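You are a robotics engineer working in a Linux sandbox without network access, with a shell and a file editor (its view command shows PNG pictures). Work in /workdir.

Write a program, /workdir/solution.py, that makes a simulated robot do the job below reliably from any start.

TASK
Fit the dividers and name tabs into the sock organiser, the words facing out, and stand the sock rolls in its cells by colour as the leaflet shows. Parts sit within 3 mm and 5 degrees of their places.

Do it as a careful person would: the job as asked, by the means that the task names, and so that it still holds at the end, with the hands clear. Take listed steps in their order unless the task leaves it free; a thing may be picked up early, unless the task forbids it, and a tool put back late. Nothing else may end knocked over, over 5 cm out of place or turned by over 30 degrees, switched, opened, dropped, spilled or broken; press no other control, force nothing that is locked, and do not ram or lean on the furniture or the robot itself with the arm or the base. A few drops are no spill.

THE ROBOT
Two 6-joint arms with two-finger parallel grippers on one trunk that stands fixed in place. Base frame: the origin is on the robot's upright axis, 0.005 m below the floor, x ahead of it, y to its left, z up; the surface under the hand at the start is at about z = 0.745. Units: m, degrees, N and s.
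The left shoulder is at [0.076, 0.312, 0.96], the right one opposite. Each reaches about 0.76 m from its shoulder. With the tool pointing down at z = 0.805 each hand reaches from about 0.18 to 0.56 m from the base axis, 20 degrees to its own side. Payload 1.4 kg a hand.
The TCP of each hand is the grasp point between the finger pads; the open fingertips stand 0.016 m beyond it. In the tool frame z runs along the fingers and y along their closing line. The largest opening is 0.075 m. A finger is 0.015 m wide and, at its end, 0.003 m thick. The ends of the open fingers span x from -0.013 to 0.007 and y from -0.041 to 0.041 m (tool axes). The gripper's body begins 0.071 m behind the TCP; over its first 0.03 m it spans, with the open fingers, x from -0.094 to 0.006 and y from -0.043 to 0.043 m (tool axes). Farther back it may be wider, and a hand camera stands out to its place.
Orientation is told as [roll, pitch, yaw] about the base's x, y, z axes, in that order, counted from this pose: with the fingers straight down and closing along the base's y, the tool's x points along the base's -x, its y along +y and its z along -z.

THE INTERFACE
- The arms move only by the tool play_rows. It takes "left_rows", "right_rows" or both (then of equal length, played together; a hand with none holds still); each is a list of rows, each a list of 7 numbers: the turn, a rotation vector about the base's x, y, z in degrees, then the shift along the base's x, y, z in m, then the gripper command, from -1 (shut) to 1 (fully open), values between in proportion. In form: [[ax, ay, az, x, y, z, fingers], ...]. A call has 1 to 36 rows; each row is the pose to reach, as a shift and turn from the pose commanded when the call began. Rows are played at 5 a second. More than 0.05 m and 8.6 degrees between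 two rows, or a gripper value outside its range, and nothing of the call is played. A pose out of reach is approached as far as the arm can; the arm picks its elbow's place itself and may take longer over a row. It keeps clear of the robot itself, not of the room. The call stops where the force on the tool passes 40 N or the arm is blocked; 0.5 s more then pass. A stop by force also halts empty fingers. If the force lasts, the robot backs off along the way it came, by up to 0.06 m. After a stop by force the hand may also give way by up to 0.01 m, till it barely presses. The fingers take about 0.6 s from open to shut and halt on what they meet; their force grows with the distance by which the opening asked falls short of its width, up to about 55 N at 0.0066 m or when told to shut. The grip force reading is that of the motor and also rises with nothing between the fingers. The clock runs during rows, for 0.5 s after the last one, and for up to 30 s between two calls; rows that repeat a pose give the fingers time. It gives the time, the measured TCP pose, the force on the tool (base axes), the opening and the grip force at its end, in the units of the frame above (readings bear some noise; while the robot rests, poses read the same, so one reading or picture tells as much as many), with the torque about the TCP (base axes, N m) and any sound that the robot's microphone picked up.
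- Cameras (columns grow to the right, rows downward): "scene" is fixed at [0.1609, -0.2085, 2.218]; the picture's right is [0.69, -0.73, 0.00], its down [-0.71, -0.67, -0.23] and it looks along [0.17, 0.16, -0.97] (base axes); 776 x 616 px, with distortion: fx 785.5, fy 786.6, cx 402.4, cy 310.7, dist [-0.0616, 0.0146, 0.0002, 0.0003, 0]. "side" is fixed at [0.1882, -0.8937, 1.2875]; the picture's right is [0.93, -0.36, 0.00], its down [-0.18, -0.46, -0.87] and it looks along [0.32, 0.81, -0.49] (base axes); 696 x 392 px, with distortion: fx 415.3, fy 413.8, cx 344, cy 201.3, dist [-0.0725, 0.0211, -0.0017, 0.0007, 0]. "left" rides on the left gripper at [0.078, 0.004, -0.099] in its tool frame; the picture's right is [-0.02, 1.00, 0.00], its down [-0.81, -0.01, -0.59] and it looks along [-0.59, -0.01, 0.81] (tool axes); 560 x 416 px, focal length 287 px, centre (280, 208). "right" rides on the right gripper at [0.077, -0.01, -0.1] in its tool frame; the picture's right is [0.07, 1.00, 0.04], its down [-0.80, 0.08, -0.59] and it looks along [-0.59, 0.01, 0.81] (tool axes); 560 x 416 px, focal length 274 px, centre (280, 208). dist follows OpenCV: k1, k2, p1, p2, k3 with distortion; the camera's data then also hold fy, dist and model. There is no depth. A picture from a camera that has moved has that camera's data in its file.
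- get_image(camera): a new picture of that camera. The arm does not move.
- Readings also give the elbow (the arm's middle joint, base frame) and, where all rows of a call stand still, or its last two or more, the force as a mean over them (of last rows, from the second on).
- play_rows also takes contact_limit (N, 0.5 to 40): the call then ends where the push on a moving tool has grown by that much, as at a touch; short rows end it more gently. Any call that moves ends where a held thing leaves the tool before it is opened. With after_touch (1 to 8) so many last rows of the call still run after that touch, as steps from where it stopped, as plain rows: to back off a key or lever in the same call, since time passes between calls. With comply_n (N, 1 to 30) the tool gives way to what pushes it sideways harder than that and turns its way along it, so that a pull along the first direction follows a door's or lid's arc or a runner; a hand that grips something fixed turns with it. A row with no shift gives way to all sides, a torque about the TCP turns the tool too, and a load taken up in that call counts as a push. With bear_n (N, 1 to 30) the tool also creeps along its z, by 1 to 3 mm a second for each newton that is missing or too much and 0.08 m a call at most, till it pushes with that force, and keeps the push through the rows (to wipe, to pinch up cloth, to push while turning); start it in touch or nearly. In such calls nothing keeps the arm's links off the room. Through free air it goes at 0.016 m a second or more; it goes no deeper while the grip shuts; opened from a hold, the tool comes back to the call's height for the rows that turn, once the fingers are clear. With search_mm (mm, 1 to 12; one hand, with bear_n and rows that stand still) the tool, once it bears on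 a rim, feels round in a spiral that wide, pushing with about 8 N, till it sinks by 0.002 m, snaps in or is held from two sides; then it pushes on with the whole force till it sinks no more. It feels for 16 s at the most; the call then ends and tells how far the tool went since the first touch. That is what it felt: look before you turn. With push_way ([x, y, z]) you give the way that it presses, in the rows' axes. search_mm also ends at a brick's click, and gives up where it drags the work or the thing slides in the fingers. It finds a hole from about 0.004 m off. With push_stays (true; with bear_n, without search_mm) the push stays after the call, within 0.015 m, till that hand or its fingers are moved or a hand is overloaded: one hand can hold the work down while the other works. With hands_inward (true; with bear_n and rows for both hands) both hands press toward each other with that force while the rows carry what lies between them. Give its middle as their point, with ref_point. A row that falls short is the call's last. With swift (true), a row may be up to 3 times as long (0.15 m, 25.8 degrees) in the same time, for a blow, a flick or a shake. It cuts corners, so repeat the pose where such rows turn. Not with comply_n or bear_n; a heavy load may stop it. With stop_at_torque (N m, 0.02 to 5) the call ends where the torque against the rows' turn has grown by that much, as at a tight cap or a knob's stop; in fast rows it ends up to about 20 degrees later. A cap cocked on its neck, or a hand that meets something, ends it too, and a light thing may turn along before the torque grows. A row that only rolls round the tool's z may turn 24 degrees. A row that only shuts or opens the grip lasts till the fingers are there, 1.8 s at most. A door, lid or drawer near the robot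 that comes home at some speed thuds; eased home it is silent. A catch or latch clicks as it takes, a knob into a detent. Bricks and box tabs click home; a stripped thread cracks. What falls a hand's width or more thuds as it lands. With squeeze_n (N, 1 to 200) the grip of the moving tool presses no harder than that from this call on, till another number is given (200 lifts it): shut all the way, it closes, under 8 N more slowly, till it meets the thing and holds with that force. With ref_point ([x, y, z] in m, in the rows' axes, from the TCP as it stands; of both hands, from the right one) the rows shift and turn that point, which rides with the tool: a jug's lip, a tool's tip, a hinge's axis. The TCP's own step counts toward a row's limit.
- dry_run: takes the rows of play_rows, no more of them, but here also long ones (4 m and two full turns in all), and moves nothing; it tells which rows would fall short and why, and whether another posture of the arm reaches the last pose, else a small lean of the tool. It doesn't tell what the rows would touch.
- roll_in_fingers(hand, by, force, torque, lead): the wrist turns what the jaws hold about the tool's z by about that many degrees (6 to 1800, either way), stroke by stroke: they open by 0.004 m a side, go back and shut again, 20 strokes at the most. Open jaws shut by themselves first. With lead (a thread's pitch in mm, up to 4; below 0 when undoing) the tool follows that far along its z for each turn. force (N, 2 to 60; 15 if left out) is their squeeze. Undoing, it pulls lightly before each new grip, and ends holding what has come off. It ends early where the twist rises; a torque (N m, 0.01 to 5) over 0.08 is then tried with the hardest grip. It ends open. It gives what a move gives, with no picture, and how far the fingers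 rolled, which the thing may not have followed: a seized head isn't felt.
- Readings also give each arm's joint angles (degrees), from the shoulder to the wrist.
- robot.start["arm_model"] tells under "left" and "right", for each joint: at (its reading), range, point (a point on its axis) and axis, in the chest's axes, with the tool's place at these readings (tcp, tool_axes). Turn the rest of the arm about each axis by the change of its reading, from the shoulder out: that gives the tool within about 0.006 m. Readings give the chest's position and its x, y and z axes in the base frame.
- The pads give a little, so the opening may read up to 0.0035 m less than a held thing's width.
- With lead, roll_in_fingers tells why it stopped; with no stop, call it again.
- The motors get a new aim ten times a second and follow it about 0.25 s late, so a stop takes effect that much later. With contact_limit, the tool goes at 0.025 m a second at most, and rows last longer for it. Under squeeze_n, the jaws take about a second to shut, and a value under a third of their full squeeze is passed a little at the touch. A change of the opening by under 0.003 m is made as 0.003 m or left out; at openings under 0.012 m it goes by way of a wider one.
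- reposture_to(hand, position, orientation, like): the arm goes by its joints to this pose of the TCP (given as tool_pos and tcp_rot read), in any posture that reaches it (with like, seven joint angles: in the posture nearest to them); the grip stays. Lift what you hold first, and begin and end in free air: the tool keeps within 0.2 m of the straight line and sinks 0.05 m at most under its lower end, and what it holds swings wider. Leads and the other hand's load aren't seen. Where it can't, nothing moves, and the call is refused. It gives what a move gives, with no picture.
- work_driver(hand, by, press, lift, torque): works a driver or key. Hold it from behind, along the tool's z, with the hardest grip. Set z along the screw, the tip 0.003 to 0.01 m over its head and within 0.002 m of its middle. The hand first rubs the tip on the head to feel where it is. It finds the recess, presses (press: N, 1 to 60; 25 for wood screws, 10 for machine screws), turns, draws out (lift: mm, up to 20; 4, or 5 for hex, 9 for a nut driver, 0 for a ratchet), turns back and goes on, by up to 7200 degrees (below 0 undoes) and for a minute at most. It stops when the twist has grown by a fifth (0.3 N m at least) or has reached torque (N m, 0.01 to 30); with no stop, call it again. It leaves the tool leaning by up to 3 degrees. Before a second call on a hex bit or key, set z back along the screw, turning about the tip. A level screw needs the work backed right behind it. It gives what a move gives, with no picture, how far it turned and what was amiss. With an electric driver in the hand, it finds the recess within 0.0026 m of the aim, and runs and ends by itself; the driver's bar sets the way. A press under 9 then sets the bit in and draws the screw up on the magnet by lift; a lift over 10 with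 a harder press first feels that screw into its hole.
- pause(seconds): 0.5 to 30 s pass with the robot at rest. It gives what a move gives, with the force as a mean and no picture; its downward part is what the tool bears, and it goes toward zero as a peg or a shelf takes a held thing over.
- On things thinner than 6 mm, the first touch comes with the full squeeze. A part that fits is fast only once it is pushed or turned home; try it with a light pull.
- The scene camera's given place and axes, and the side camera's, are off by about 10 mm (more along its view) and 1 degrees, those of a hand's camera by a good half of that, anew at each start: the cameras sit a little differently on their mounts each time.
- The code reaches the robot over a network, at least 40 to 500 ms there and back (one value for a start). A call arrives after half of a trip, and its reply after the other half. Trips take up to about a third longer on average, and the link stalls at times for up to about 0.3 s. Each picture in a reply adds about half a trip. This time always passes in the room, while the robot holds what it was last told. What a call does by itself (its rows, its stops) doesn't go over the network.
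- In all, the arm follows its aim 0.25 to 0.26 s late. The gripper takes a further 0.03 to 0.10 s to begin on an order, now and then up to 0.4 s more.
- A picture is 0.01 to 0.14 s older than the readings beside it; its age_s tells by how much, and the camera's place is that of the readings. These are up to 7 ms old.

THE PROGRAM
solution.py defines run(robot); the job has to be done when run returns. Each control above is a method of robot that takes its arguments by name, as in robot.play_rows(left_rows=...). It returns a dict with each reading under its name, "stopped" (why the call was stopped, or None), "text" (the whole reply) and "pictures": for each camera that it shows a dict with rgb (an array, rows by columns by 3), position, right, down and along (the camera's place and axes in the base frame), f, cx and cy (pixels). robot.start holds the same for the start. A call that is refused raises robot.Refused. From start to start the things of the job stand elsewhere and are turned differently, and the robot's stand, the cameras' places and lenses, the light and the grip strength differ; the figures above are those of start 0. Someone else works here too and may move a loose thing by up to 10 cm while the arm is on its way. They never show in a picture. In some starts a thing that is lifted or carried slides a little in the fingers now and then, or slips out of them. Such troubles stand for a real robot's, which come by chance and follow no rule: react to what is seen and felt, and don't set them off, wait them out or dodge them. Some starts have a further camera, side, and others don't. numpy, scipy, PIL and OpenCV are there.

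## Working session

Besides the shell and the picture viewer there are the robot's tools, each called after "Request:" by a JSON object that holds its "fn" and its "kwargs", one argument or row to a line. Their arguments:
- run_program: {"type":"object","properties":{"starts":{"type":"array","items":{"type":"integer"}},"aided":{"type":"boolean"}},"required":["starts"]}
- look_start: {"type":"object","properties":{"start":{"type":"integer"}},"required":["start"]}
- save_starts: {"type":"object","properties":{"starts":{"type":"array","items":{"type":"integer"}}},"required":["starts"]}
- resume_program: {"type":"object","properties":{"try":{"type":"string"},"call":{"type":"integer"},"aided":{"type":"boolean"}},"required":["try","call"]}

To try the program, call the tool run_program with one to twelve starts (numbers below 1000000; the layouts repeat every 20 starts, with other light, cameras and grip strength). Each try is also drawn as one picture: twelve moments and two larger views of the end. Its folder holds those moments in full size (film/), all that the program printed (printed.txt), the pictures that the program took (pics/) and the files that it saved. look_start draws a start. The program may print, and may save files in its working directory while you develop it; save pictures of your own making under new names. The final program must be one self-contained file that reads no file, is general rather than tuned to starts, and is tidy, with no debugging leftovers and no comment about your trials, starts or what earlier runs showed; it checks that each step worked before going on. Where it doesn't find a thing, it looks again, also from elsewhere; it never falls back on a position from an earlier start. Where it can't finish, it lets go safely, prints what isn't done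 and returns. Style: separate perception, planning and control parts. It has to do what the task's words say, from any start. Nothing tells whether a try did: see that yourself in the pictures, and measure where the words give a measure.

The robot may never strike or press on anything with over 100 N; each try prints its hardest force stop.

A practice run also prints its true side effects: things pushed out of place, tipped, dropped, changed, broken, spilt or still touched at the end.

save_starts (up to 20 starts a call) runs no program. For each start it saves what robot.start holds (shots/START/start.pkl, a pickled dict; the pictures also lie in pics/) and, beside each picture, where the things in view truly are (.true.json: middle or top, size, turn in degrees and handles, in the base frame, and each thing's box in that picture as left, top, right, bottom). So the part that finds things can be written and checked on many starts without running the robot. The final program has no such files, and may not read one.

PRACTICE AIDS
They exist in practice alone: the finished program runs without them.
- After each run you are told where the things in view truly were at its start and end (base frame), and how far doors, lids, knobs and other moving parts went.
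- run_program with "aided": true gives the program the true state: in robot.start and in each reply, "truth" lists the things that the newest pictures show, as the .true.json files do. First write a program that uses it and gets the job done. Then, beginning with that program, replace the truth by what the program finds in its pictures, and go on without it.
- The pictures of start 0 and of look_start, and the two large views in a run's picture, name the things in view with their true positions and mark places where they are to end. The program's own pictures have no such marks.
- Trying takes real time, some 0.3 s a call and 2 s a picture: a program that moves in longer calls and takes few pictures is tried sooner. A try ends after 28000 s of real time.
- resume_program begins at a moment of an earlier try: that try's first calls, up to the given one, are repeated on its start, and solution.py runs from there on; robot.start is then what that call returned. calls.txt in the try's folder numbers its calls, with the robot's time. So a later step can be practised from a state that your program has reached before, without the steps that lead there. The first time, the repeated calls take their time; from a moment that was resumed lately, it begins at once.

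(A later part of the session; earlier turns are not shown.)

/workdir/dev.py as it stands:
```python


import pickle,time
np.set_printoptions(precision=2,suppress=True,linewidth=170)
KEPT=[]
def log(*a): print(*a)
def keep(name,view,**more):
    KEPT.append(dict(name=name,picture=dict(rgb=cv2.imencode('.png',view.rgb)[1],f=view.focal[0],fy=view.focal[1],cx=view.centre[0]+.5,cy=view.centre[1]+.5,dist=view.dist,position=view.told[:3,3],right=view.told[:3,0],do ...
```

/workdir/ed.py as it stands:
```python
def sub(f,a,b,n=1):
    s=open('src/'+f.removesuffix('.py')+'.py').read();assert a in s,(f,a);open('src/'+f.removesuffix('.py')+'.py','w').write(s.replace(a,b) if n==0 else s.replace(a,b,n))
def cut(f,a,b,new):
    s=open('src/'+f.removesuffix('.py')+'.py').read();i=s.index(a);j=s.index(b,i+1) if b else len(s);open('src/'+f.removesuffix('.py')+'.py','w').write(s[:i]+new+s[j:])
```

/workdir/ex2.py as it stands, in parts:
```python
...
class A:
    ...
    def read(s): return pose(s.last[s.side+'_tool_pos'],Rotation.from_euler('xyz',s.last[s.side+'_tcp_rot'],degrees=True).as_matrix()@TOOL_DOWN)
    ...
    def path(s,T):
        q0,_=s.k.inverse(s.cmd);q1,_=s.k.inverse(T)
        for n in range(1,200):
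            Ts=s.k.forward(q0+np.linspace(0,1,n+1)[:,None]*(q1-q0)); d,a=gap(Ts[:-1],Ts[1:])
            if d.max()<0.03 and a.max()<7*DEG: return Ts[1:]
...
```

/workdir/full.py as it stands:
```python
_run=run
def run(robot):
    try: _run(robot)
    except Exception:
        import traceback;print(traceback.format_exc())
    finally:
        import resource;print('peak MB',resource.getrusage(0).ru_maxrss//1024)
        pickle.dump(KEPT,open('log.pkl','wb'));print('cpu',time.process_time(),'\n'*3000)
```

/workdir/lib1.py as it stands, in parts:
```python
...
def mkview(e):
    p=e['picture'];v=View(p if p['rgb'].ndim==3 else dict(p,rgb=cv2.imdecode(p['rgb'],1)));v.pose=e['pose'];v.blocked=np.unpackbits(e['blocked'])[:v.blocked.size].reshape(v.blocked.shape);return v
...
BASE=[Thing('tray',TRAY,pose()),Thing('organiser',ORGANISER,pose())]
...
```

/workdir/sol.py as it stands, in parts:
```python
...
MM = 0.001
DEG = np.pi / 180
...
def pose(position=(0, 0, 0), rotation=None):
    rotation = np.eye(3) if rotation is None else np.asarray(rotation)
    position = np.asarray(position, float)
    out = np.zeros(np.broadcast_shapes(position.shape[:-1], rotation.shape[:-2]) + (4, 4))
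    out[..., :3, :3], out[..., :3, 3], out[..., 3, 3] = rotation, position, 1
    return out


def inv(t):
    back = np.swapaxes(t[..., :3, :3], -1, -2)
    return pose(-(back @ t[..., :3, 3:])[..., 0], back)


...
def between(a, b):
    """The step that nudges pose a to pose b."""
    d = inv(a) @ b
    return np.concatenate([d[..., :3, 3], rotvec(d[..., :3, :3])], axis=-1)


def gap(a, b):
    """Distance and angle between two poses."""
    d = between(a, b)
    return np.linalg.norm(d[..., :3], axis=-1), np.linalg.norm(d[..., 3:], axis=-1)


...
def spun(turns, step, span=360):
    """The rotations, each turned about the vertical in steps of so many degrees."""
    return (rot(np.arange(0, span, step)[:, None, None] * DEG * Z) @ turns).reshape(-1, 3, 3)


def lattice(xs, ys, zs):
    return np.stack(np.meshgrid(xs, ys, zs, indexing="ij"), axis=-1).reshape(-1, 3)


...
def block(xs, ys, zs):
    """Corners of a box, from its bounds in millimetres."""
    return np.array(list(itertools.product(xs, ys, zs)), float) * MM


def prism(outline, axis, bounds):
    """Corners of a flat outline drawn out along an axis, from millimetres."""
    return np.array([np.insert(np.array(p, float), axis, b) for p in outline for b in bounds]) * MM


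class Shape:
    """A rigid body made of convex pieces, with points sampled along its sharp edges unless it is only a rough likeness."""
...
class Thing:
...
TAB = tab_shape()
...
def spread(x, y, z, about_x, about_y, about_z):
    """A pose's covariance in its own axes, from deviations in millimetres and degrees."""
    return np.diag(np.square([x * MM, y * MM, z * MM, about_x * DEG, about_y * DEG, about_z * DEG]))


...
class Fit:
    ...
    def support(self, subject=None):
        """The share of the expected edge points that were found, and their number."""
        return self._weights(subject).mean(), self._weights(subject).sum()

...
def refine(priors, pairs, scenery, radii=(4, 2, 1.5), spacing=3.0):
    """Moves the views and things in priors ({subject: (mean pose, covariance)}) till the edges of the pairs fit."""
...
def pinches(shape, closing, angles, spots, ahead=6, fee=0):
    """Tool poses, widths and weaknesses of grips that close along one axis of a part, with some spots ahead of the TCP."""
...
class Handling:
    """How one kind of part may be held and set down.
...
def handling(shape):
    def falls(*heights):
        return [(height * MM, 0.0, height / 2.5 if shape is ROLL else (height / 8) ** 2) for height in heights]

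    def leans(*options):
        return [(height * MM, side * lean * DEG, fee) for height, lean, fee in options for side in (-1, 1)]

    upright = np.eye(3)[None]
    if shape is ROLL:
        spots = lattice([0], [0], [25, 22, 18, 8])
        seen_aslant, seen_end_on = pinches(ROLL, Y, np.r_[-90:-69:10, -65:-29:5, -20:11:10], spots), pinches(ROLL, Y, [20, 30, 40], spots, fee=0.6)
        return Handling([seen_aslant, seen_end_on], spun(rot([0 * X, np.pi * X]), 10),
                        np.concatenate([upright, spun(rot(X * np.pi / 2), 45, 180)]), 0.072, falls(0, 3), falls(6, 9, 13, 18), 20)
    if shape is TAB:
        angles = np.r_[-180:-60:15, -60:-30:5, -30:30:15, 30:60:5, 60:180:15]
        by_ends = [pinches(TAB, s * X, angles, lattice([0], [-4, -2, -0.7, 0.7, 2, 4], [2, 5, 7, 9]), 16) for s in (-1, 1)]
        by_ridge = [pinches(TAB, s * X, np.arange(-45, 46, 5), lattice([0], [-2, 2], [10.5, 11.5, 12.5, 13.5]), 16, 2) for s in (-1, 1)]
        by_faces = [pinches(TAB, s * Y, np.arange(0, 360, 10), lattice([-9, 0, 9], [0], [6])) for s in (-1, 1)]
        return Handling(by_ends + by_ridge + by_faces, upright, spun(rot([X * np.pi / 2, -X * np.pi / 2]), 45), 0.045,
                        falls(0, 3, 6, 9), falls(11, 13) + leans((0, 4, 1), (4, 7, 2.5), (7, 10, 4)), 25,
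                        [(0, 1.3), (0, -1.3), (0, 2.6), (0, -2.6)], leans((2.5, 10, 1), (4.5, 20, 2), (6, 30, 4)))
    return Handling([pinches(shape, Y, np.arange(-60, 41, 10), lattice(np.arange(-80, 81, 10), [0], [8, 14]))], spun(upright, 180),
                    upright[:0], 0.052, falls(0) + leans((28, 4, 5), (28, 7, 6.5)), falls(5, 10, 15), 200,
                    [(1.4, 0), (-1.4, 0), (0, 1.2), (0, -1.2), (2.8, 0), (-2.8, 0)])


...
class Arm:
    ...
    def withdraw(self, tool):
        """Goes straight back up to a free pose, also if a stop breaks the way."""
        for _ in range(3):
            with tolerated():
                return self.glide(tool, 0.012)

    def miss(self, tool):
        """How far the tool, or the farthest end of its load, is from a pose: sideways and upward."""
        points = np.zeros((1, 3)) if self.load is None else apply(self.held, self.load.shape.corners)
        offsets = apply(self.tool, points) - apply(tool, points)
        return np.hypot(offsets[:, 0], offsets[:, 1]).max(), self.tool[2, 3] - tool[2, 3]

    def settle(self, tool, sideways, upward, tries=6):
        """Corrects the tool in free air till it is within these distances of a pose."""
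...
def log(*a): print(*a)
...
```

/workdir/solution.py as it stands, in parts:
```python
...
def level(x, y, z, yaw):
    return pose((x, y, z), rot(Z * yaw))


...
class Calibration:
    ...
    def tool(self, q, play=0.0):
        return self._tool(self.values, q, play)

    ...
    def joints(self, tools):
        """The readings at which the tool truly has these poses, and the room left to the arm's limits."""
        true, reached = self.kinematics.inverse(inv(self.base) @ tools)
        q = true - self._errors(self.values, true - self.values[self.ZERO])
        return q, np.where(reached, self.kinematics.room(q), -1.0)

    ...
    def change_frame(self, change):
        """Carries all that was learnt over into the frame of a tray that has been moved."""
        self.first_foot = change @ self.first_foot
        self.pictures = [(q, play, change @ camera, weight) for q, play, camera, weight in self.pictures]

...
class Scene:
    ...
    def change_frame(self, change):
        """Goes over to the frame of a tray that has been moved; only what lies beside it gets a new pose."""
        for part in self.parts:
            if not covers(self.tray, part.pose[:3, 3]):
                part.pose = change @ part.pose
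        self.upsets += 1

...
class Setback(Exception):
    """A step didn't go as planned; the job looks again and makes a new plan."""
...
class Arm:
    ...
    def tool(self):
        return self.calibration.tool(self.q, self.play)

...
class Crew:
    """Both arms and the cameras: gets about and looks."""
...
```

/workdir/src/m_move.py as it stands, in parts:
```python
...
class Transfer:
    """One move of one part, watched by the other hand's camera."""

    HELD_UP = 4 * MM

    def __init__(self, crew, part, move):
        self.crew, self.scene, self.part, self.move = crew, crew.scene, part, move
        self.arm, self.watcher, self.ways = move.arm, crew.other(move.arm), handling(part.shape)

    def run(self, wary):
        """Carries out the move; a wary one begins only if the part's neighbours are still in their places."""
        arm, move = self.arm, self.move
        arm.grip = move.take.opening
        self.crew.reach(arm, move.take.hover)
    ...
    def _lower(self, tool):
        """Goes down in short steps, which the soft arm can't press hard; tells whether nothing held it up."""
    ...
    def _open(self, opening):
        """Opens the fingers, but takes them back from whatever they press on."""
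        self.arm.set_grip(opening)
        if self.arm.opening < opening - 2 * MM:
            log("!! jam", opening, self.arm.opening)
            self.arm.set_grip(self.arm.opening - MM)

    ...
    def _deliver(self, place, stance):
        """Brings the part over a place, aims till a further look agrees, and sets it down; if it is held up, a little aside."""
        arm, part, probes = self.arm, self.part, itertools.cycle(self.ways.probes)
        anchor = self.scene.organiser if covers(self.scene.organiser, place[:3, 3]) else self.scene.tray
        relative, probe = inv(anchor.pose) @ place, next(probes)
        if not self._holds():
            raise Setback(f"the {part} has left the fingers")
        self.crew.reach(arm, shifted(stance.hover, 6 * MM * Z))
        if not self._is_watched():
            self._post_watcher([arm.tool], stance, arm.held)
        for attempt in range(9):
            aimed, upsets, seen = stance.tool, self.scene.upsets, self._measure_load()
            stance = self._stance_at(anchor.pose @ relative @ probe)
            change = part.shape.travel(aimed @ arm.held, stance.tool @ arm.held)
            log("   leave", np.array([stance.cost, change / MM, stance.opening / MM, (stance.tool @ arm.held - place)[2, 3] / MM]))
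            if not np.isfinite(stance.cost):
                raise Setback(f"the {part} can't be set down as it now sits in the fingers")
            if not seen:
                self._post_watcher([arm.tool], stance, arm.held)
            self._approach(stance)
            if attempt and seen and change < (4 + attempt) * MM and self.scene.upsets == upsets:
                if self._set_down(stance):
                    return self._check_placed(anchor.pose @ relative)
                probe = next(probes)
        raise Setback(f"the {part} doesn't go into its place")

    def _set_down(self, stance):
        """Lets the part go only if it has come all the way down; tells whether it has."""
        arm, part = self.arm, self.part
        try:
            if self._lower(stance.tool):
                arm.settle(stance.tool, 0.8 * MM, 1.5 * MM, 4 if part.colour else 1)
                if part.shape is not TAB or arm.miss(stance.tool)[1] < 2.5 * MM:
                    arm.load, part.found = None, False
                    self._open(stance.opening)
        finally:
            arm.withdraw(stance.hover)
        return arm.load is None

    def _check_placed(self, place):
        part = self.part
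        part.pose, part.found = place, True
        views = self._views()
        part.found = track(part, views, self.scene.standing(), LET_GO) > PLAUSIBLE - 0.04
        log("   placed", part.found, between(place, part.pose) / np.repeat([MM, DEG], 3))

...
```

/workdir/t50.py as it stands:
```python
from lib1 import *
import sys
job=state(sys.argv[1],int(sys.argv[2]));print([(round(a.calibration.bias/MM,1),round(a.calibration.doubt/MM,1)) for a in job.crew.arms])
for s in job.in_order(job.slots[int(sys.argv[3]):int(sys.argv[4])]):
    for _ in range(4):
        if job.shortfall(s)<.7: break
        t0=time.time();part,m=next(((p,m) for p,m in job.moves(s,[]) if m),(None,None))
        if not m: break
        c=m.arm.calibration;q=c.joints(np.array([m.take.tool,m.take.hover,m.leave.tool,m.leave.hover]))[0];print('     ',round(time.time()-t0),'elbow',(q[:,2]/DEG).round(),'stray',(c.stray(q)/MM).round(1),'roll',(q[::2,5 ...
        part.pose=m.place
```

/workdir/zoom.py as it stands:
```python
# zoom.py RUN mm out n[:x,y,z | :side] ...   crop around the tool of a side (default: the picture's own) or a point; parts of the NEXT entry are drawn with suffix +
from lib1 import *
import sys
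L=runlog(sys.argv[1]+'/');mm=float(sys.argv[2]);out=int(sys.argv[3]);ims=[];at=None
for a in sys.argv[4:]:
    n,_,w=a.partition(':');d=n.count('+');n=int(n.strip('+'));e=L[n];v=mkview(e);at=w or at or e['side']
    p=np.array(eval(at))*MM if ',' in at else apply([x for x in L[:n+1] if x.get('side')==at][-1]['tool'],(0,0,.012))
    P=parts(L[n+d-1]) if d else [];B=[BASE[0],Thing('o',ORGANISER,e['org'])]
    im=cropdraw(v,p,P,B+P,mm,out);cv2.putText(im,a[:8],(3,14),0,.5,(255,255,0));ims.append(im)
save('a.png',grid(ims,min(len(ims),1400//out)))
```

View /workdir/v/a.png

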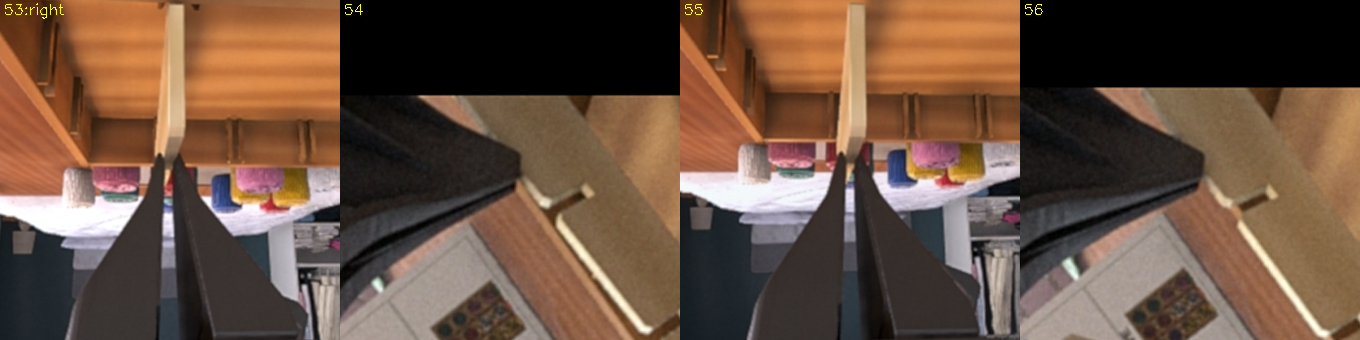

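```bash
cd /workdir && cat > t85.py <<'E'
import re,glob,numpy as np
num=lambda s:np.array(re.findall(r'-?\d+\.?\d*(?:e[-+]\d+)?|inf',s),float)
for f in sorted(glob.glob('runs/0[12]*/printed.txt')):
    out=[];k=0
    for b in open(f).read().split('\n== ')[1:]:
        L=[l.strip() for l in b.split('\n')];pl=[l for l in L if l.startswith('plan')]
        if not pl or 'shut' not in b: continue
        k+=1
        if 'slipped' in b: out.append(f'{k}:{b.split()[1][:3]} OUT')
        for l in L:
            if 'held up' in l or l.startswith('placed'): break
            if l.startswith('load True'):
                v=num(l)
                if np.hypot(v[0],v[2])>5.5 or abs(v[4])>10: out.append(f'{k}:{b.split()[1][:3]} t{num(pl[-1])[12]:.0f}[{v[0]:.0f} {v[2]:.0f} {v[4]:.0f}]')
    if k>8: print(f.split('/')[1][:3],f.split('start')[1][:-12],k,'; '.join(out))
E
python3 t85.py
```

```text
017 17 25 
017 2 68 6:nam t7[-11 3 32]; 30:soc t25[10 -7 -17]; 30:soc t25[-4 6 11]
018 103 23 7:nam t28[4 -4 -12]; 12:soc t33[-4 -4 3]
018 105 29 3:div t19[-2 -5 1]; 6:nam t40[3 -0 -15]; 6:nam t40[-5 0 12]; 11:nam t35[-4 5 5]
018 106 26 6:nam t27[6 -9 -3]
019 120 52 12:nam t31[3 -11 -17]; 12:nam t31[1 6 18]; 14:nam t34[3 -9 -15]; 22:nam t45[-3 -8 54]; 22:nam t45[-13 -6 1]; 22:nam t45[4 1 -16]; 29:nam t2[5 -5 -2]; 46:nam t29[3 -2 -13]
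019 121 24 7:nam t19[4 -8 12]; 8:nam t17[6 -9 13]
019 123 23 
019 124 32 10:nam t10[-4 6 2]; 29:nam t0[-18 6 24]; 29:nam t0[2 -6 5]
019 127 22 1:div t29[-5 -7 1]
019 131 30 1:div t59[-1 -6 -4]; 2:div t49[-3 -11 1]; 7:div t52[6 -3 -4]; 12:nam t49[-3 7 0]
020 120 24 
020 142 29 
020 148 28 
020 149 33 6:nam t9[5 -5 4]
020 150 37 21:soc t1[6 0 -2]; 30:soc t49[6 0 0]; 30:soc t49[-11 1 1]
020 158 26 
022 169 24 1:div t39[-17 -15 -2]
022 170 30 
022 172 24 17:soc t29[1 -3 15]
022 173 42 36:soc OUT; 39:soc t40[-9 -13 4]
022 174 26 
022 175 22 15:soc t34[-5 -7 4]
023 160 25 
023 161 22 
023 162 28 19:soc OUT
023 167 26 
023 176 24 
023 179 26 1:div OUT; 2:div t40[-15 -16 -4]
```

```bash
cd /workdir && grep -v '^$' runs/023_start167/printed.txt | awk '/== orange name.*t 87/{p=1} /Setback/{if(p){print;exit}} p' | grep -vE 'lead|track [12]' | sed -E 's/ +/ /g; s/(look [0-9]+ [a-z]+ [0-9.]+ [0-9]+) \[[^]]*\]/\1/' | cut -c1-110 | head -64; python3 zoom.py 023_start167 34 280 163:right 164+ 165+ 166+ 167+ 168+ 170+ 172+ 174+ 176+
```

```text
== orange name tab before the middle column t 872.2 137.75 cpu 237
plan orange name tab 1.18 floor 1.57 right hand [ 0. -389. 18.] [-136. 0. 44.] costs [0.37 0.38] open [34.6 34
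 look 162 right 0.72 766 [ 0.17 -0.2 0.13 -0.09 -0.08 0.03]
 track 0 2.8 0.62 [ 0.67 49.89] [-0.08 -0.17 -0.11 -0.01 0.01 0.36]
 settle 3 [ 0.3 -0.6] [ 0.4 -0.2 1. ]
 stage [ 1.2 -0.2] [0.4, -1.3, 1.0]
 stage [ 1.1 -0.1] [1.3, 0.1, 1.5]
 settle 3 [0.7 0.3] [-0.3 0. 0.7]
 shut 0.0145 25.7 [0.8 0.4]
 look 163 right 0.55 323 [ 0.09 0.18 -0.55 0.03 0.1 -0.01]
 look 164 left 0.67 261 [ 0.15 0.08 -1.06 -0.01 0.01 0.13]
 track 0 1.9 0.54 [ 0.59 32.67 0. 0. ] [-0.26 0.29 -0.12 -0.41 0.01 -0.01]
 load True [-0.87 -0.4 2.36 0.61 -3.77 0.1 ] 0.0145
 leave [ 0.37 3.58 34.6 0. ]
 settle 4 [ 0.7 -0.8] [0.2 0.1 1.3]
 look 165 right 0.55 313 [-0.03 0.3 -0.22 0.07 0.09 0.05]
 look 166 left 0.66 264 [ 0.19 0.02 -1.07 -0.02 0.01 0.13]
 track 0 2.7 0.65 [ 0.7 40.16 0. 0. ] [ 0.19 -0.29 -0. -0.09 0.28 -0.19]
 load True [-0.21 0.15 0.24 0.18 -0.37 0.2 ] 0.0145
 leave [ 0.37 0.57 34.6 0. ]
 settle 1 [0.5 0. ] [0.2 0. 1.3]
 stage [1. 1.9] [-1.3, 0.8, 1.8]
 stage [0.3 0.6] [1.1, 2.3, 2.5]
 stage [0.6 0.6] [-1.2, 0.2, 1.0]
 stage [1.2 3.2] [-1.4, -2.6, 4.7]
 settle 3 [1. 3.2] [ 0.1 -0.8 -1.4]
 look 167 right 0.58 338 [-0.54 0.1 -0.8 0.09 0.12 0.08]
 look 168 left 0.66 265 [ 0.2 0.13 -1.03 -0. 0. 0.12]
 track 0 2.7 0.65 [ 0.7 40.04 0. 0. ] [ 0.06 -0.13 0.12 0.05 0.12 0.01]
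 load True [-0.5 0.5 0.45 0.07 -0.23 -0. ] 0.0145
 leave [ 1.12 1.16 34.6 0. ]
 settle 4 [ 1. -1.4] [ 1. 0.4 -0.6]
 stage [ 1.4 -1.4] [-1.0, 0.4, 1.1]
 stage [0.8 1.5] [-1.0, 0.7, 1.3]
 stage [ 0.6 -2.8] [0.2, 0.4, -0.2]
 stage [0.9 3.3] [-1.5, 0.7, 3.3]
 settle 3 [1. 3.5] [ 1.5 -0.2 -3. ]
 look 169 right 0.51 285 [-0.08 0.21 -0.06 0.13 0.1 0.04]
 look 170 left 0.66 264 [ 0.11 0.16 -1.05 -0.01 0. 0.13]
 track 0 3.0 0.67 [ 0.72 44.79 0. 0. ] [-0.07 0.27 0.1 -0.1 0.31 -0.1 ]
 load True [-0. -0.38 -0.11 0.18 -0.46 0.12] 0.0145
 leave [ 0.37 2.28 34.6 0. ]
 settle 3 [ 0.7 -1.7] [ 1.3 0.1 -1.6]
 stage [ 0.5 -3.4] [-4.9, -6.9, 1.7]
 stage [ 1.5 -2.4] [-0.7, -1.4, 0.7]
 stage [ 1.6 -1.6] [1.3, 0.4, 1.4]
 stage [1.4 3.6] [0.1, 1.0, 3.3]
 settle 3 [1.3 3.2] [ 0.7 -0.8 -3. ]
 look 171 right 0.53 284 [-0.96 0.01 -0.9 0.12 0.12 0.1 ]
 look 172 left 0.65 261 [ 0.12 0.24 -1.15 0. -0. 0.1 ]
 track 0 3.1 0.69 [ 0.74 45.61 0. 0. ] [-0.08 -0.1 -0.03 0.13 0.08 -0.1 ]
 load True [-0.47 0.9 0.59 -0. -0.23 0.09] 0.0145
 leave [ 1.12 3.14 34.6 0. ]
 settle 2 [ 0.5 -1.5] [ 0.6 -0.6 -2.2]
 stage [ 0.7 -2.6] [-0.6, -0.4, 1.2]
 stage [0.8 4.1] [1.7, 2.7, 6.5]
 stage [ 0.5 14.3] [2.4, 1.4, 10.1]
!! held up [ 0.4 14.2] 25.063662093665297
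 look 173 right 0.54 301 [-0.56 0.27 -0.44 0.13 0.2 0.05]
 look 174 left 0.65 261 [ 0.06 0.27 -1.14 0. 0.01 0.1 ]
 track 0 3.0 0.67 [ 0.72 44.87 0. 0. ] [-0.24 0.7 0.13 -0.02 0.25 0.14]
 load True [ 0.04 -0.52 0.19 0.18 -0.42 -0.07] 0.0145
 leave [ 1.12 4.71 34.6 0. ]
 settle 1 [ 0.8 -1.5] [ 0.4 -0.6 -1.9]
```

View /workdir/v/a.png

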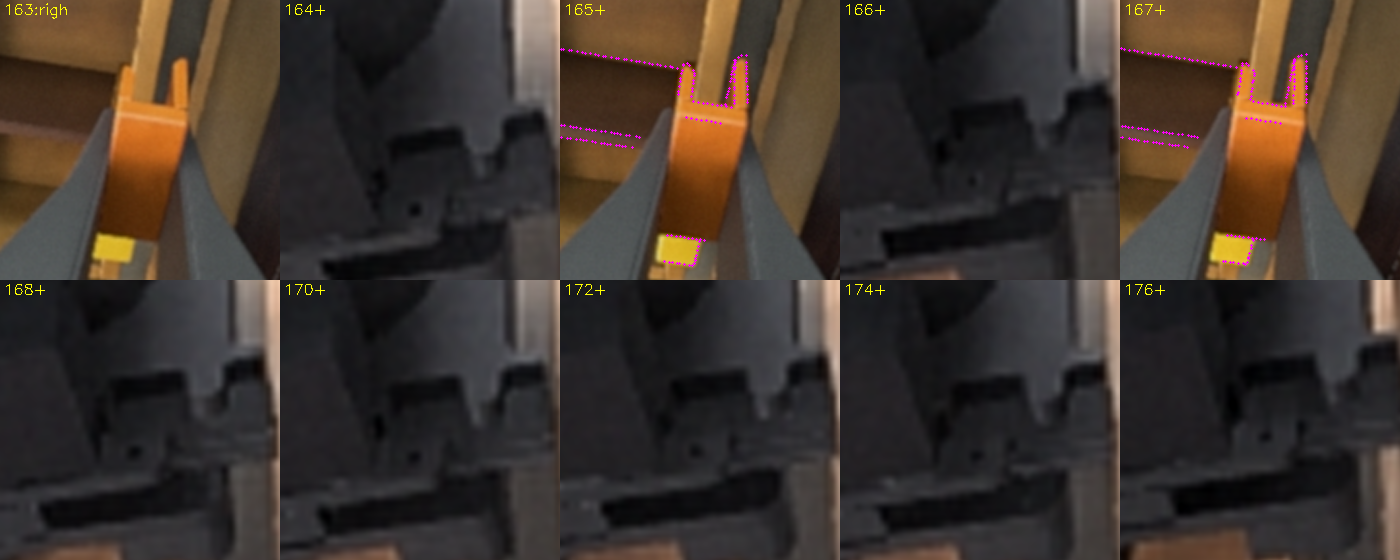

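```bash
cd /workdir && python3 - <<'E'
import json,glob
f=glob.glob('shots/7/**/*scene*.true.json',recursive=True)[0]
d=json.load(open(f));d=d if isinstance(d,list) else d.get('things',d)
print([x for x in d if 'tab' in str(x)][0])
E
cat > t86.py <<'E'
# tab model variants against first in-hand views (by faces, from a post)
from lib1 import *
import re,glob,sys
num=lambda s:np.array(re.findall(r'-?\d+\.?\d*(?:e[-+]\d+)?|inf',s),float)
if not os.path.exists('v/tabs.pkl'):
  C=[]
  for f in sorted(glob.glob('runs/02[23]_*/log.pkl')):
    L=pickle.load(open(f,'rb'))
    for b in open(f.replace('log.pkl','printed.txt')).read().split('\n== ')[1:]:
        if 'tab' not in b.split('\n')[0] or 'shut 0.014' not in b or '[-136.' not in b: continue
        n=int(num([l for l in b[b.index('shut'):].split('\n') if 'look' in l][0])[0]);e=L[n]
        C.append((e,[p for k,c,p in e['parts'] if k=='name tab' and c==b.split()[0]][0]))
  pickle.dump(C,open('v/tabs.pkl','wb'))
C=pickle.load(open('v/tabs.pkl','rb'));V=[mkview(e) for e,p in C];print(len(C))
def shape(w=7.3,g=4.5,l=18,top=14,roof=8.3,a=-14,b=-6,tip=.5,ch=3):
    def leg(side,end): return prism([(side*y,z) for y,z in [(g,roof),(w,roof),(w,end),(w-tip,end),(g,end+ch)]],0,(-l,l))
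    return Shape([block((-l,l),(-w,w),(roof,top)),leg(-1,a),leg(1,b)])
for kw in eval(sys.argv[1]):
    S=shape(**kw);R=[]
    for (e,p),v in zip(C,V):
        t=Thing('name tab',S,p);f=refine({t:(p,spread(4,1,4,1,6,1))},[(v,t)],BASE,(4,2.5,1.5,1),4)
        d=between(e['tool'],t.pose@inv(p)@e['tool'])/np.repeat([MM,DEG],3)
        R.append([f.support()[0],(gap(t.pose,v.pose)[0]-gap(p,v.pose)[0])/MM,*d[[0,2,4]]])
    print(kw,np.mean(R,0).round(3),np.std(R,0).round(2))
E
python3 t86.py "[{},dict(w=7.5),dict(w=7.7),dict(w=7.5,l=18.5),dict(w=7.5,roof=8),dict(w=7.5,roof=9),dict(w=7.5,tip=1),dict(w=7.5,b=-7),dict(w=7.5,b=-5),dict(w=7.5,g=4.3),dict(w=7.5,g=4.8)]"
```

```text
{'name': 'yellow name tab', 'centre': [0.453, -0.371, 0.76], 'size': [0.036, 0.015, 0.028], 'yaw': -90.0, 'tilt': 0, 'foot_top_z': [0.746, 0.774], 'box': [539, 215, 560, 233]}
38
{} [ 0.64 -1.56  0.66 -1.42  0.17] [0.09 1.43 0.85 1.22 2.21]
{'w': 7.5} [ 0.67 -0.37 -0.07 -0.54 -0.17] [0.09 1.11 0.69 1.04 2.1 ]
{'w': 7.7} [ 0.63  0.75 -0.67  0.31 -0.88] [0.08 1.44 0.85 1.31 1.85]
{'w': 7.5, 'l': 18.5} [ 0.62  0.82 -0.74  0.47 -0.16] [0.1  1.64 0.95 1.37 2.44]
{'w': 7.5, 'roof': 8} [ 0.66 -0.16 -0.19 -0.38 -0.25] [0.1  1.05 0.69 0.97 2.07]
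{'w': 7.5, 'roof': 9} [ 0.65 -0.21 -0.09 -0.38 -0.4 ] [0.09 1.02 0.72 0.99 1.84]
{'w': 7.5, 'tip': 1} [ 0.67 -0.24 -0.14 -0.45 -0.26] [0.09 1.14 0.72 1.05 2.12]
{'w': 7.5, 'b': -7} [ 0.64 -0.24 -0.14 -0.45 -0.32] [0.09 1.35 0.72 1.31 2.02]
{'w': 7.5, 'b': -5} [ 0.65 -0.4  -0.03 -0.57 -0.3 ] [0.08 1.07 0.74 0.95 2.02]
{'w': 7.5, 'g': 4.3} [ 0.61 -0.47  0.01 -0.59 -0.06] [0.09 1.28 0.79 1.13 2.07]
{'w': 7.5, 'g': 4.8} [ 0.63  0.15 -0.33 -0.13 -0.51] [0.08 1.24 0.79 1.15 1.88]
```

```bash
cd /workdir && python3 t86.py "[dict(w=7.5,tip=.8,g=4.6),dict(w=7.55,tip=.8,g=4.55),dict(w=7.5,tip=.8,ch=4),dict(w=7.5,tip=.8,ch=2),dict(w=7.5,tip=.8,roof=8.6),dict(w=7.5,tip=.8,l=17.8),dict(w=7.5,tip=.8,top=13.7),dict(w=7.5,tip=.8,top=14.3),dict(w=7.5,tip=.8,b=-5.6),dict(w=7.5,tip=.8)]"; grep -n "7\.3\|14\.6" src/*.py | cut -c1-150
```

```text
38
{'w': 7.5, 'tip': 0.8, 'g': 4.6} [ 0.68 -0.14 -0.2  -0.38 -0.3 ] [0.09 1.13 0.71 1.06 2.1 ]
{'w': 7.55, 'tip': 0.8, 'g': 4.55} [ 0.67 -0.01 -0.3  -0.27 -0.33] [0.09 1.19 0.67 1.16 2.06]
{'w': 7.5, 'tip': 0.8, 'ch': 4} [ 0.67 -0.46  0.01 -0.6  -0.17] [0.09 1.23 0.7  1.17 2.05]
{'w': 7.5, 'tip': 0.8, 'ch': 2} [ 0.65 -0.21 -0.12 -0.36 -0.19] [0.09 1.33 0.78 1.14 2.1 ]
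{'w': 7.5, 'tip': 0.8, 'roof': 8.6} [ 0.65 -0.3  -0.05 -0.41 -0.13] [0.08 1.12 0.69 1.02 1.97]
{'w': 7.5, 'tip': 0.8, 'l': 17.8} [ 0.67 -0.79  0.25 -0.89 -0.61] [0.1  1.11 0.69 1.06 2.  ]
{'w': 7.5, 'tip': 0.8, 'top': 13.7} [ 0.65 -0.56 -0.02 -0.71 -0.17] [0.09 1.12 0.72 0.98 2.11]
{'w': 7.5, 'tip': 0.8, 'top': 14.3} [ 0.66  0.12 -0.24 -0.08 -0.28] [0.09 1.11 0.71 1.05 2.24]
{'w': 7.5, 'tip': 0.8, 'b': -5.6} [ 0.67 -0.37 -0.07 -0.55 -0.22] [0.09 1.13 0.71 1.05 2.17]
{'w': 7.5, 'tip': 0.8} [ 0.67 -0.3  -0.1  -0.49 -0.22] [0.09 1.13 0.72 1.05 2.11]
src/d_models.py:45:        outline = [(4.5, 8.3), (7.3, 8.3), (7.3, end), (6.8, end), (4.5, end + 3)]
src/d_models.py:48:    return Shape([block((-18, 18), (-7.3, 7.3), (8.3, 14)), leg(-1, -14), leg(1, -6)])
src/d_models.py:73:    points = lattice(np.arange(-12, 13), [side * 7.3], heights) * MM
```

```bash
cd /workdir && cat > e1.py <<'E'
from ed import *
sub('d_models','[(4.5, 8.3), (7.3, 8.3), (7.3, end), (6.8, end), (4.5, end + 3)]','[(4.55, 8.3), (7.5, 8.3), (7.5, end), (6.7, end), (4.55, end + 3)]')
sub('d_models','(-7.3, 7.3)','(-7.5, 7.5)')
sub('d_models','side * 7.3','side * 7.5')
sub('i_plan','''    return Handling([pinches(shape, Y, np.arange(-60, 41, 10), lattice(np.arange(-80, 81, 10), [0], [8, 14]))], spun(upright, 180),
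                    upright[:0], 0.052,''','''    by_depth = [pinches(shape, Y, np.arange(-60, 41, 10), lattice(np.arange(-80, 81, 10), [0], [z]), fee=fee)
                for z, fee in ((-3, 0), (6, 0.4), (14, 0.8))]
    return Handling(by_depth, spun(upright, 180), upright[:0], 0.052,''')
sub('m_move','''    HELD_UP = 4 * MM
''','''    HELD_UP = 4 * MM
    NEARLY_HOME = 6 * MM
''')
sub('m_move','if self._set_down(stance):','if self._set_down(stance, anchor.pose @ relative):')
cut('m_move','    def _set_down(self, stance):','    def _check_placed','''    def _set_down(self, stance, place):
        """Lets the part go only if it has come down as planned or is nearly home; tells whether it has been let go."""
        arm, part = self.arm, self.part
        try:
            down = self._lower(stance.tool)
            if down:
                arm.settle(stance.tool, 0.8 * MM, 1.5 * MM, 4 if part.colour else 1)
                down = part.shape is not TAB or arm.miss(stance.tool)[1] < 2.5 * MM
            if down or (arm.tool @ arm.held - place)[2, 3] < self.NEARLY_HOME:
                arm.load, part.found = None, False
                self._open(stance.opening)
        finally:
            arm.withdraw(stance.hover)
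        return arm.load is None

''')
E
python3 e1.py && python3 build.py && grep -n "def _check_placed" src/m_move.py; python3 t50.py 023_start179 47 0 8 | cut -c1-150 | grep plan; python3 t50.py 022_start170 100 5 8 | cut -c1-150 | grep plan;  python3 t50.py 020_start150 110 5 8 | cut -c1-150 | grep plan
```

```text
196:    def _check_placed(self, place):
plan short divider 2.28 floor 0.86 right hand [  -0. -249.   22.] [67.  0. 30.] costs [0.24 1.19] open [25. 25.] tilt [39. 39.] drop 0
plan short divider 0.66 floor 0.73 right hand [  -0. -207.   22.] [ 0.  0. 30.] costs [0.18 0.26] open [25. 25.] tilt [30. 29.] drop 0
plan short divider 0.56 floor 0.71 right hand [   8. -146.   22.] [-67.   0.  30.] costs [0.17 0.18] open [25. 25.] tilt [20. 20.] drop 0
plan long divider 2.25 floor 1.39 right hand [  -0. -333.   22.] [ 0. 34. 30.] costs [0.35 0.3 ] open [19. 25.] tilt [30. 29.] drop 0
plan long divider 1.58 floor 1.06 right hand [   7. -309.   22.] [  0. -34.  30.] costs [0.38 0.21] open [25. 25.] tilt [29. 29.] drop 0
plan yellow name tab 1.33 floor 1.61 right hand [  -0. -390.   18.] [-136.   67.   44.] costs [0.42 0.44] open [35. 35.] tilt [19. 20.] drop 0
plan green name tab 11.05 floor 1.76 right hand [ -45. -391.    8.] [-110. -325.    8.] costs [0.13 0.12] open [56. 56.] tilt [14. 15.] drop 0
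plan green name tab 6.96 floor 1.51 right hand [-110. -325.    8.] [   0. -390.   17.] costs [0.2  1.15] open [56. 56.] tilt [34. 55.] drop 6
plan green name tab 1.18 floor 1.58 right hand [   0. -390.   17.] [-136.  -67.   44.] costs [0.37 0.38] open [35. 35.] tilt [9. 9.] drop 0
plan orange name tab 6.86 floor 1.75 right hand [  51. -453.    2.] [ -85. -390.   17.] costs [0.24 1.09] open [56. 56.] tilt [40. 50.] drop 6
plan orange name tab 1.19 floor 1.56 right hand [ -85. -390.   17.] [-136.    0.   44.] costs [0.36 0.4 ] open [35. 35.] tilt [9. 9.] drop 0
plan green name tab 11.03 floor 1.73 right hand [-133. -397.    7.] [-110. -325.    8.] costs [0.12 0.12] open [56. 56.] tilt [0. 0.] drop 0
plan green name tab 6.97 floor 1.51 right hand [-110. -325.    8.] [   0. -390.   17.] costs [0.2  1.16] open [56. 56.] tilt [34. 55.] drop 6
plan green name tab 1.17 floor 1.57 right hand [   0. -390.   17.] [-136.  -67.   44.] costs [0.36 0.37] open [35. 35.] tilt [0. 0.] drop 0
plan yellow name tab 11.62 floor 2.25 right hand [ -49. -444.    8.] [-110. -325.    8.] costs [0.62 0.12] open [56. 56.] tilt [23.  0.] drop 0
plan yellow name tab 7.04 floor 1.51 right hand [-110. -325.    8.] [   0. -390.   17.] costs [0.2  1.16] open [56. 56.] tilt [34. 55.] drop 6
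plan yellow name tab 1.25 floor 1.57 right hand [   0. -390.   17.] [-136.   67.   44.] costs [0.4  0.43] open [35. 35.] tilt [20. 20.] drop 0
plan orange name tab 12.25 floor 1.18 right hand [  71. -488.    8.] [-110. -325.    8.] costs [0.18 1.47] open [56. 56.] tilt [27. 50.] drop 2
plan orange name tab 6.99 floor 1.51 right hand [-110. -325.    8.] [   0. -390.   17.] costs [0.2  1.16] open [56. 56.] tilt [34. 55.] drop 6
plan orange name tab 1.19 floor 1.57 right hand [   0. -390.   17.] [-136.    0.   44.] costs [0.37 0.39] open [35. 35.] tilt [9. 9.] drop 0
plan green name tab 1.17 floor 1.57 right hand [   0. -390.   17.] [-136.  -67.   44.] costs [0.36 0.37] open [35. 35.] tilt [0. 0.] drop 0
plan yellow name tab 11.59 floor 2.23 right hand [ -48. -444.    8.] [-110. -325.    8.] costs [0.6  0.12] open [56. 56.] tilt [22.  0.] drop 0
plan yellow name tab 7.04 floor 1.51 right hand [-110. -325.    8.] [   0. -390.   17.] costs [0.2  1.16] open [56. 56.] tilt [34. 55.] drop 6
plan yellow name tab 1.24 floor 1.57 right hand [   0. -390.   17.] [-136.   67.   44.] costs [0.4  0.42] open [35. 35.] tilt [20. 20.] drop 0
plan orange name tab 12.06 floor 1.19 right hand [  71. -489.    9.] [-110. -325.    8.] costs [0.2  1.53] open [56. 56.] tilt [31. 50.] drop 3
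plan orange name tab 6.98 floor 1.51 right hand [-110. -325.    8.] [   0. -390.   17.] costs [0.2  1.16] open [56. 56.] tilt [34. 55.] drop 6
plan orange name tab 1.19 floor 1.57 right hand [   0. -390.   17.] [-136.    0.   44.] costs [0.37 0.39] open [35. 35.] tilt [9. 9.] drop 0
```

```bash
cd /workdir && sed -i 's/((-3, 0), (6, 0.4), (14, 0.8))/((-3, 0), (6, 0.25), (14, 0.5))/' src/i_plan.py && python3 build.py full.py; grep -l "tray moved" runs/*/printed.txt
```

```text
(no output)
```

```bash
cd /workdir && cat build.py full.py
```

```text
import glob,sys,re
src=''.join(open(f).read() for f in sorted(glob.glob('src/*.py')))
dev=open('dev.py').read()
open('sol.py','w').write(src+dev)
if len(sys.argv)>1:
    if sys.argv[1]=='final':
        out=re.sub(r'(?m)^\s*(log|keep)\(.*\n','',src).rstrip()+'\n'
    else: out=src+dev+''.join('\n\n'+open(f).read() for f in sys.argv[1:] if f!='dev')
    open('solution.py','w').write(out)
_run=run
def run(robot):
    try: _run(robot)
    except Exception:
        import traceback;print(traceback.format_exc())
    finally:
        import resource;print('peak MB',resource.getrusage(0).ru_maxrss//1024)
        pickle.dump(KEPT,open('log.pkl','wb'));print('cpu',time.process_time(),'\n'*3000)
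```

```bash
cd /workdir && cat > shake.py <<'E'
_travel=Crew.travel;_rng=np.random.default_rng();_last=[250.]
def _shaken(self,arm,goal,insist=True):
    if self.clock>_last[0] and _rng.random()<.3:
        _last[0]=self.clock+260
        a=_rng.uniform(0,6.28);r=_rng.uniform(.02,.06);D=level(r*np.cos(a),r*np.sin(a),0,_rng.uniform(-3,3)*DEG)
        log('!! FAKE',between(pose(),D)/np.repeat([MM,DEG],3),arm,arm.load)
        self.fixed_pose=D@self.fixed_pose
        for k in self.arms: k.calibration.change_frame(D)
        self.scene.change_frame(D);self.scene.upsets-=1
        goal=arm.calibration.joints(inv(D)@arm.calibration.tool(goal))
        if goal[1]<0: raise Setback('fake out of reach')
        goal=goal[0]
    return _travel(self,arm,goal,insist)
Crew.travel=_shaken
E
python3 build.py shake.py full.py && tail -n 30 solution.py | head -5
```

```text
KEPT=[]
def log(*a): print(*a)
def keep(name,view,**more):
    KEPT.append(dict(name=name,picture=dict(rgb=cv2.imencode('.png',view.rgb)[1],f=view.focal[0],fy=view.focal[1],cx=view.centre[0]+.5,cy=view.centre[1]+.5,dist=view.dist,position=view.told[:3,3],right=view.told[:3,0],down=view.told[:3,1],along=view.told[:3,2]),pose=view.pose,blocked=np.packbits(view.blocked),**more))
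```

Request:
{"fn": "run_program", "kwargs": {
  "starts": [179,167,169,176]
}}

```text
start 179: the program ran to its end; ended at 1457 s after 893 calls; force stops 0; side effects: none; picture: runs/024_start179/film.png
truly, at the start (base frame, m): sock organiser middle [0.48, 0.064, 0.768], turned -91.0 degrees; short divider middle [0.484, -0.083, 0.764], turned 174.0 degrees; short divider middle [0.474, -0.143, 0.764], turned 179.0 degrees; short divider middle [0.473, -0.185, 0.764], turned 179.0 degrees; long divider middle [0.479, -0.245, 0.764], turned 179.0 degrees; long divider middle [0.471, -0.269, 0.764], turned 179.0 degrees; yellow name tab middle [0.47, -0.326, 0.76], turned -91.0 degrees; orange name tab middle [0.519, -0.391, 0.744], turned -34.0 degrees; green name tab middle [0.425, -0.326, 0.75], turned -106.0 degrees; yellow sock roll middle [0.361, 0.342, 0.773], turned 115.0 degrees; yellow sock roll middle [0.427, 0.319, 0.773], turned -71.0 degrees; blue sock roll middle [0.44, 0.42, 0.773], turned 96.0 degrees; blue sock roll middle [0.53, 0.425, 0.773], turned 163.0 degrees; white sock roll middle [0.36, 0.225, 0.773], turned 34.0 degrees; white sock roll middle [0.682, 0.408, 0.767], turned 9.0 degrees; red sock roll middle [0.537, 0.246, 0.773], turned 143.0 degrees
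truly, at the end (base frame, m): sock organiser middle [0.48, 0.064, 0.768], turned -91.0 degrees; short divider middle [0.413, 0.065, 0.772], turned -91.0 degrees; short divider middle [0.48, 0.063, 0.772], turned -92.0 degrees; short divider middle [0.547, 0.062, 0.772], turned -91.0 degrees; long divider middle [0.481, 0.097, 0.772], turned 178.0 degrees; long divider middle [0.479, 0.03, 0.772], turned 178.0 degrees; yellow name tab middle [0.346, 0.135, 0.786], turned -92.0 degrees; orange name tab middle [0.344, 0.068, 0.786], turned -91.0 degrees; green name tab middle [0.342, 0.0, 0.786], turned -92.0 degrees; yellow sock roll middle [0.448, 0.131, 0.781], turned 123.0 degrees; yellow sock roll middle [0.38, 0.134, 0.781], turned 19.0 degrees; blue sock roll middle [0.581, 0.128, 0.781], turned 37.0 degrees; blue sock roll middle [0.514, 0.13, 0.781], turned -116.0 degrees; white sock roll middle [0.447, 0.065, 0.781], turned 4.0 degrees; white sock roll middle [0.38, 0.067, 0.781], turned 19.0 degrees; red sock roll middle [0.513, 0.064, 0.781], turned 103.0 degrees

start 167: the program ran to its end; ended at 1615 s after 980 calls; force stops 0; side effects: none; picture: runs/024_start167/film.png
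truly, at the start (base frame, m): sock organiser middle [0.454, 0.019, 0.768], turned -90.0 degrees; short divider middle [0.454, -0.146, 0.764], turned 180.0 degrees; short divider middle [0.453, -0.188, 0.764], turned 180.0 degrees; short divider middle [0.453, -0.23, 0.764], turned 180.0 degrees; long divider middle [0.453, -0.272, 0.764], turned 180.0 degrees; long divider middle [0.453, -0.314, 0.764], turned -180.0 degrees; yellow name tab middle [0.453, -0.371, 0.76], turned -90.0 degrees; orange name tab middle [0.559, -0.336, 0.749], turned -13.0 degrees; green name tab middle [0.393, -0.423, 0.749], turned -37.0 degrees; yellow sock roll middle [0.343, 0.168, 0.773], turned 87.0 degrees; yellow sock roll middle [0.331, 0.279, 0.773], turned 177.0 degrees; blue sock roll middle [0.347, 0.343, 0.773], turned -118.0 degrees; blue sock roll middle [0.574, 0.363, 0.773], turned 140.0 degrees; white sock roll middle [0.504, 0.195, 0.773], turned -16.0 degrees; white sock roll middle [0.395, 0.272, 0.773], turned -116.0 degrees; red sock roll middle [0.483, 0.377, 0.773], turned 37.0 degrees
truly, at the end (base frame, m): sock organiser middle [0.454, 0.02, 0.768], turned -90.0 degrees; short divider middle [0.386, 0.02, 0.772], turned -90.0 degrees; short divider middle [0.52, 0.019, 0.772], turned -90.0 degrees; short divider middle [0.453, 0.019, 0.772], turned -90.0 degrees; long divider middle [0.453, 0.054, 0.772], turned 180.0 degrees; long divider middle [0.454, -0.014, 0.772], turned 180.0 degrees; yellow name tab middle [0.319, 0.088, 0.786], turned -90.0 degrees; orange name tab middle [0.317, 0.021, 0.786], turned -90.0 degrees; green name tab middle [0.318, -0.048, 0.786], turned -90.0 degrees; yellow sock roll middle [0.42, 0.088, 0.781], turned 66.0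 degrees; yellow sock roll middle [0.353, 0.086, 0.781], turned -173.0 degrees; blue sock roll middle [0.554, 0.087, 0.781], turned 121.0 degrees; blue sock roll middle [0.488, 0.086, 0.781], turned 139.0 degrees; white sock roll middle [0.352, 0.02, 0.781], turned -137.0 degrees; white sock roll middle [0.421, 0.021, 0.781], turned -156.0 degrees; red sock roll middle [0.554, 0.021, 0.781], turned 147.0 degrees

start 169: the program ran to its end; ended at 1749 s after 915 calls; force stops 0; side effects: none; picture: runs/024_start169/film.png
truly, at the start (base frame, m): sock organiser middle [0.454, 0.033, 0.765], turned -83.0 degrees; short divider middle [0.488, -0.113, 0.761], turned -174.0 degrees; short divider middle [0.479, -0.172, 0.761], turned -173.0 degrees; short divider middle [0.484, -0.214, 0.761], turned -173.0 degrees; long divider middle [0.493, -0.273, 0.761], turned -176.0 degrees; long divider middle [0.494, -0.297, 0.761], turned -173.0 degrees; yellow name tab middle [0.517, -0.393, 0.752], turned 69.0 degrees; orange name tab middle [0.585, -0.344, 0.757], turned -83.0 degrees; green name tab middle [0.455, -0.371, 0.747], turned -143.0 degrees; yellow sock roll middle [0.357, 0.395, 0.77], turned -136.0 degrees; yellow sock roll middle [0.555, 0.3, 0.77], turned 84.0 degrees; blue sock roll middle [0.307, 0.214, 0.77], turned -54.0 degrees; blue sock roll middle [0.401, 0.206, 0.77], turned -63.0 degrees; white sock roll middle [0.36, 0.278, 0.77], turned 47.0 degrees; white sock roll middle [0.633, 0.32, 0.764], turned 25.0 degrees; red sock roll middle [0.452, 0.274, 0.77], turned 178.0 degrees
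truly, at the end (base frame, m): sock organiser middle [0.454, 0.033, 0.765], turned -83.0 degrees; short divider middle [0.387, 0.025, 0.769], turned -83.0 degrees; short divider middle [0.454, 0.033, 0.769], turned -83.0 degrees; short divider middle [0.521, 0.041, 0.769], turned -83.0 degrees; long divider middle [0.458, 0.0, 0.769], turned -173.0 degrees; long divider middle [0.45, 0.067, 0.769], turned -173.0 degrees; yellow name tab middle [0.311, 0.083, 0.783], turned -83.0 degrees; orange name tab middle [0.319, 0.016, 0.783], turned -82.0 degrees; green name tab middle [0.328, -0.051, 0.783], turned -83.0 degrees; yellow sock roll middle [0.413, 0.095, 0.778], turned 134.0 degrees; yellow sock roll middle [0.346, 0.087, 0.778], turned 124.0 degrees; blue sock roll middle [0.545, 0.113, 0.778], turned -5.0 degrees; blue sock roll middle [0.479, 0.105, 0.778], turned -83.0 degrees; white sock roll middle [0.422, 0.03, 0.778], turned -113.0 degrees; white sock roll middle [0.354, 0.02, 0.778], turned -15.0 degrees; red sock roll middle [0.554, 0.045, 0.778], turned 128.0 degrees

start 176: the program ran to its end; ended at 1526 s after 912 calls; force stops 0; side effects: none; picture: runs/024_start176/film.png
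truly, at the start (base frame, m): sock organiser middle [0.394, -0.014, 0.768], turned -92.0 degrees; short divider middle [0.388, -0.178, 0.764], turned 178.0 degrees; short divider middle [0.387, -0.22, 0.764], turned 178.0 degrees; short divider middle [0.386, -0.262, 0.764], turned 178.0 degrees; long divider middle [0.384, -0.304, 0.764], turned 178.0 degrees; long divider middle [0.383, -0.346, 0.764], turned 178.0 degrees; yellow name tab middle [0.383, -0.454, 0.744], turned 174.0 degrees; orange name tab middle [0.447, -0.45, 0.755], turned 35.0 degrees; green name tab middle [0.296, -0.401, 0.76], turned -92.0 degrees; yellow sock roll middle [0.434, 0.229, 0.773], turned -60.0 degrees; yellow sock roll middle [0.428, 0.319, 0.773], turned 32.0 degrees; blue sock roll middle [0.284, 0.152, 0.773], turned -124.0 degrees; blue sock roll middle [0.338, 0.247, 0.773], turned 64.0 degrees; white sock roll middle [0.504, 0.345, 0.773], turned -93.0 degrees; white sock roll middle [0.361, 0.316, 0.773], turned 128.0 degrees; red sock roll middle [0.449, 0.146, 0.773], turned -173.0 degrees
truly, at the end (base frame, m): sock organiser middle [0.393, -0.014, 0.768], turned -92.0 degrees; short divider middle [0.326, -0.012, 0.772], turned -92.0 degrees; short divider middle [0.393, -0.013, 0.772], turned -92.0 degrees; short divider middle [0.46, -0.016, 0.772], turned -92.0 degrees; long divider middle [0.395, 0.02, 0.772], turned 178.0 degrees; long divider middle [0.392, -0.047, 0.772], turned 178.0 degrees; yellow name tab middle [0.26, 0.057, 0.786], turned -92.0 degrees; orange name tab middle [0.258, -0.011, 0.786], turned -92.0 degrees; green name tab middle [0.255, -0.077, 0.786], turned -92.0 degrees; yellow sock roll middle [0.295, 0.056, 0.781], turned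 -160.0 degrees; yellow sock roll middle [0.361, 0.054, 0.781], turned 11.0 degrees; blue sock roll middle [0.497, 0.051, 0.781], turned -175.0 degrees; blue sock roll middle [0.43, 0.053, 0.781], turned -7.0 degrees; white sock roll middle [0.292, -0.011, 0.781], turned -34.0 degrees; white sock roll middle [0.36, -0.013, 0.781], turned 69.0 degrees; red sock roll middle [0.428, -0.015, 0.781], turned 166.0 degrees
```

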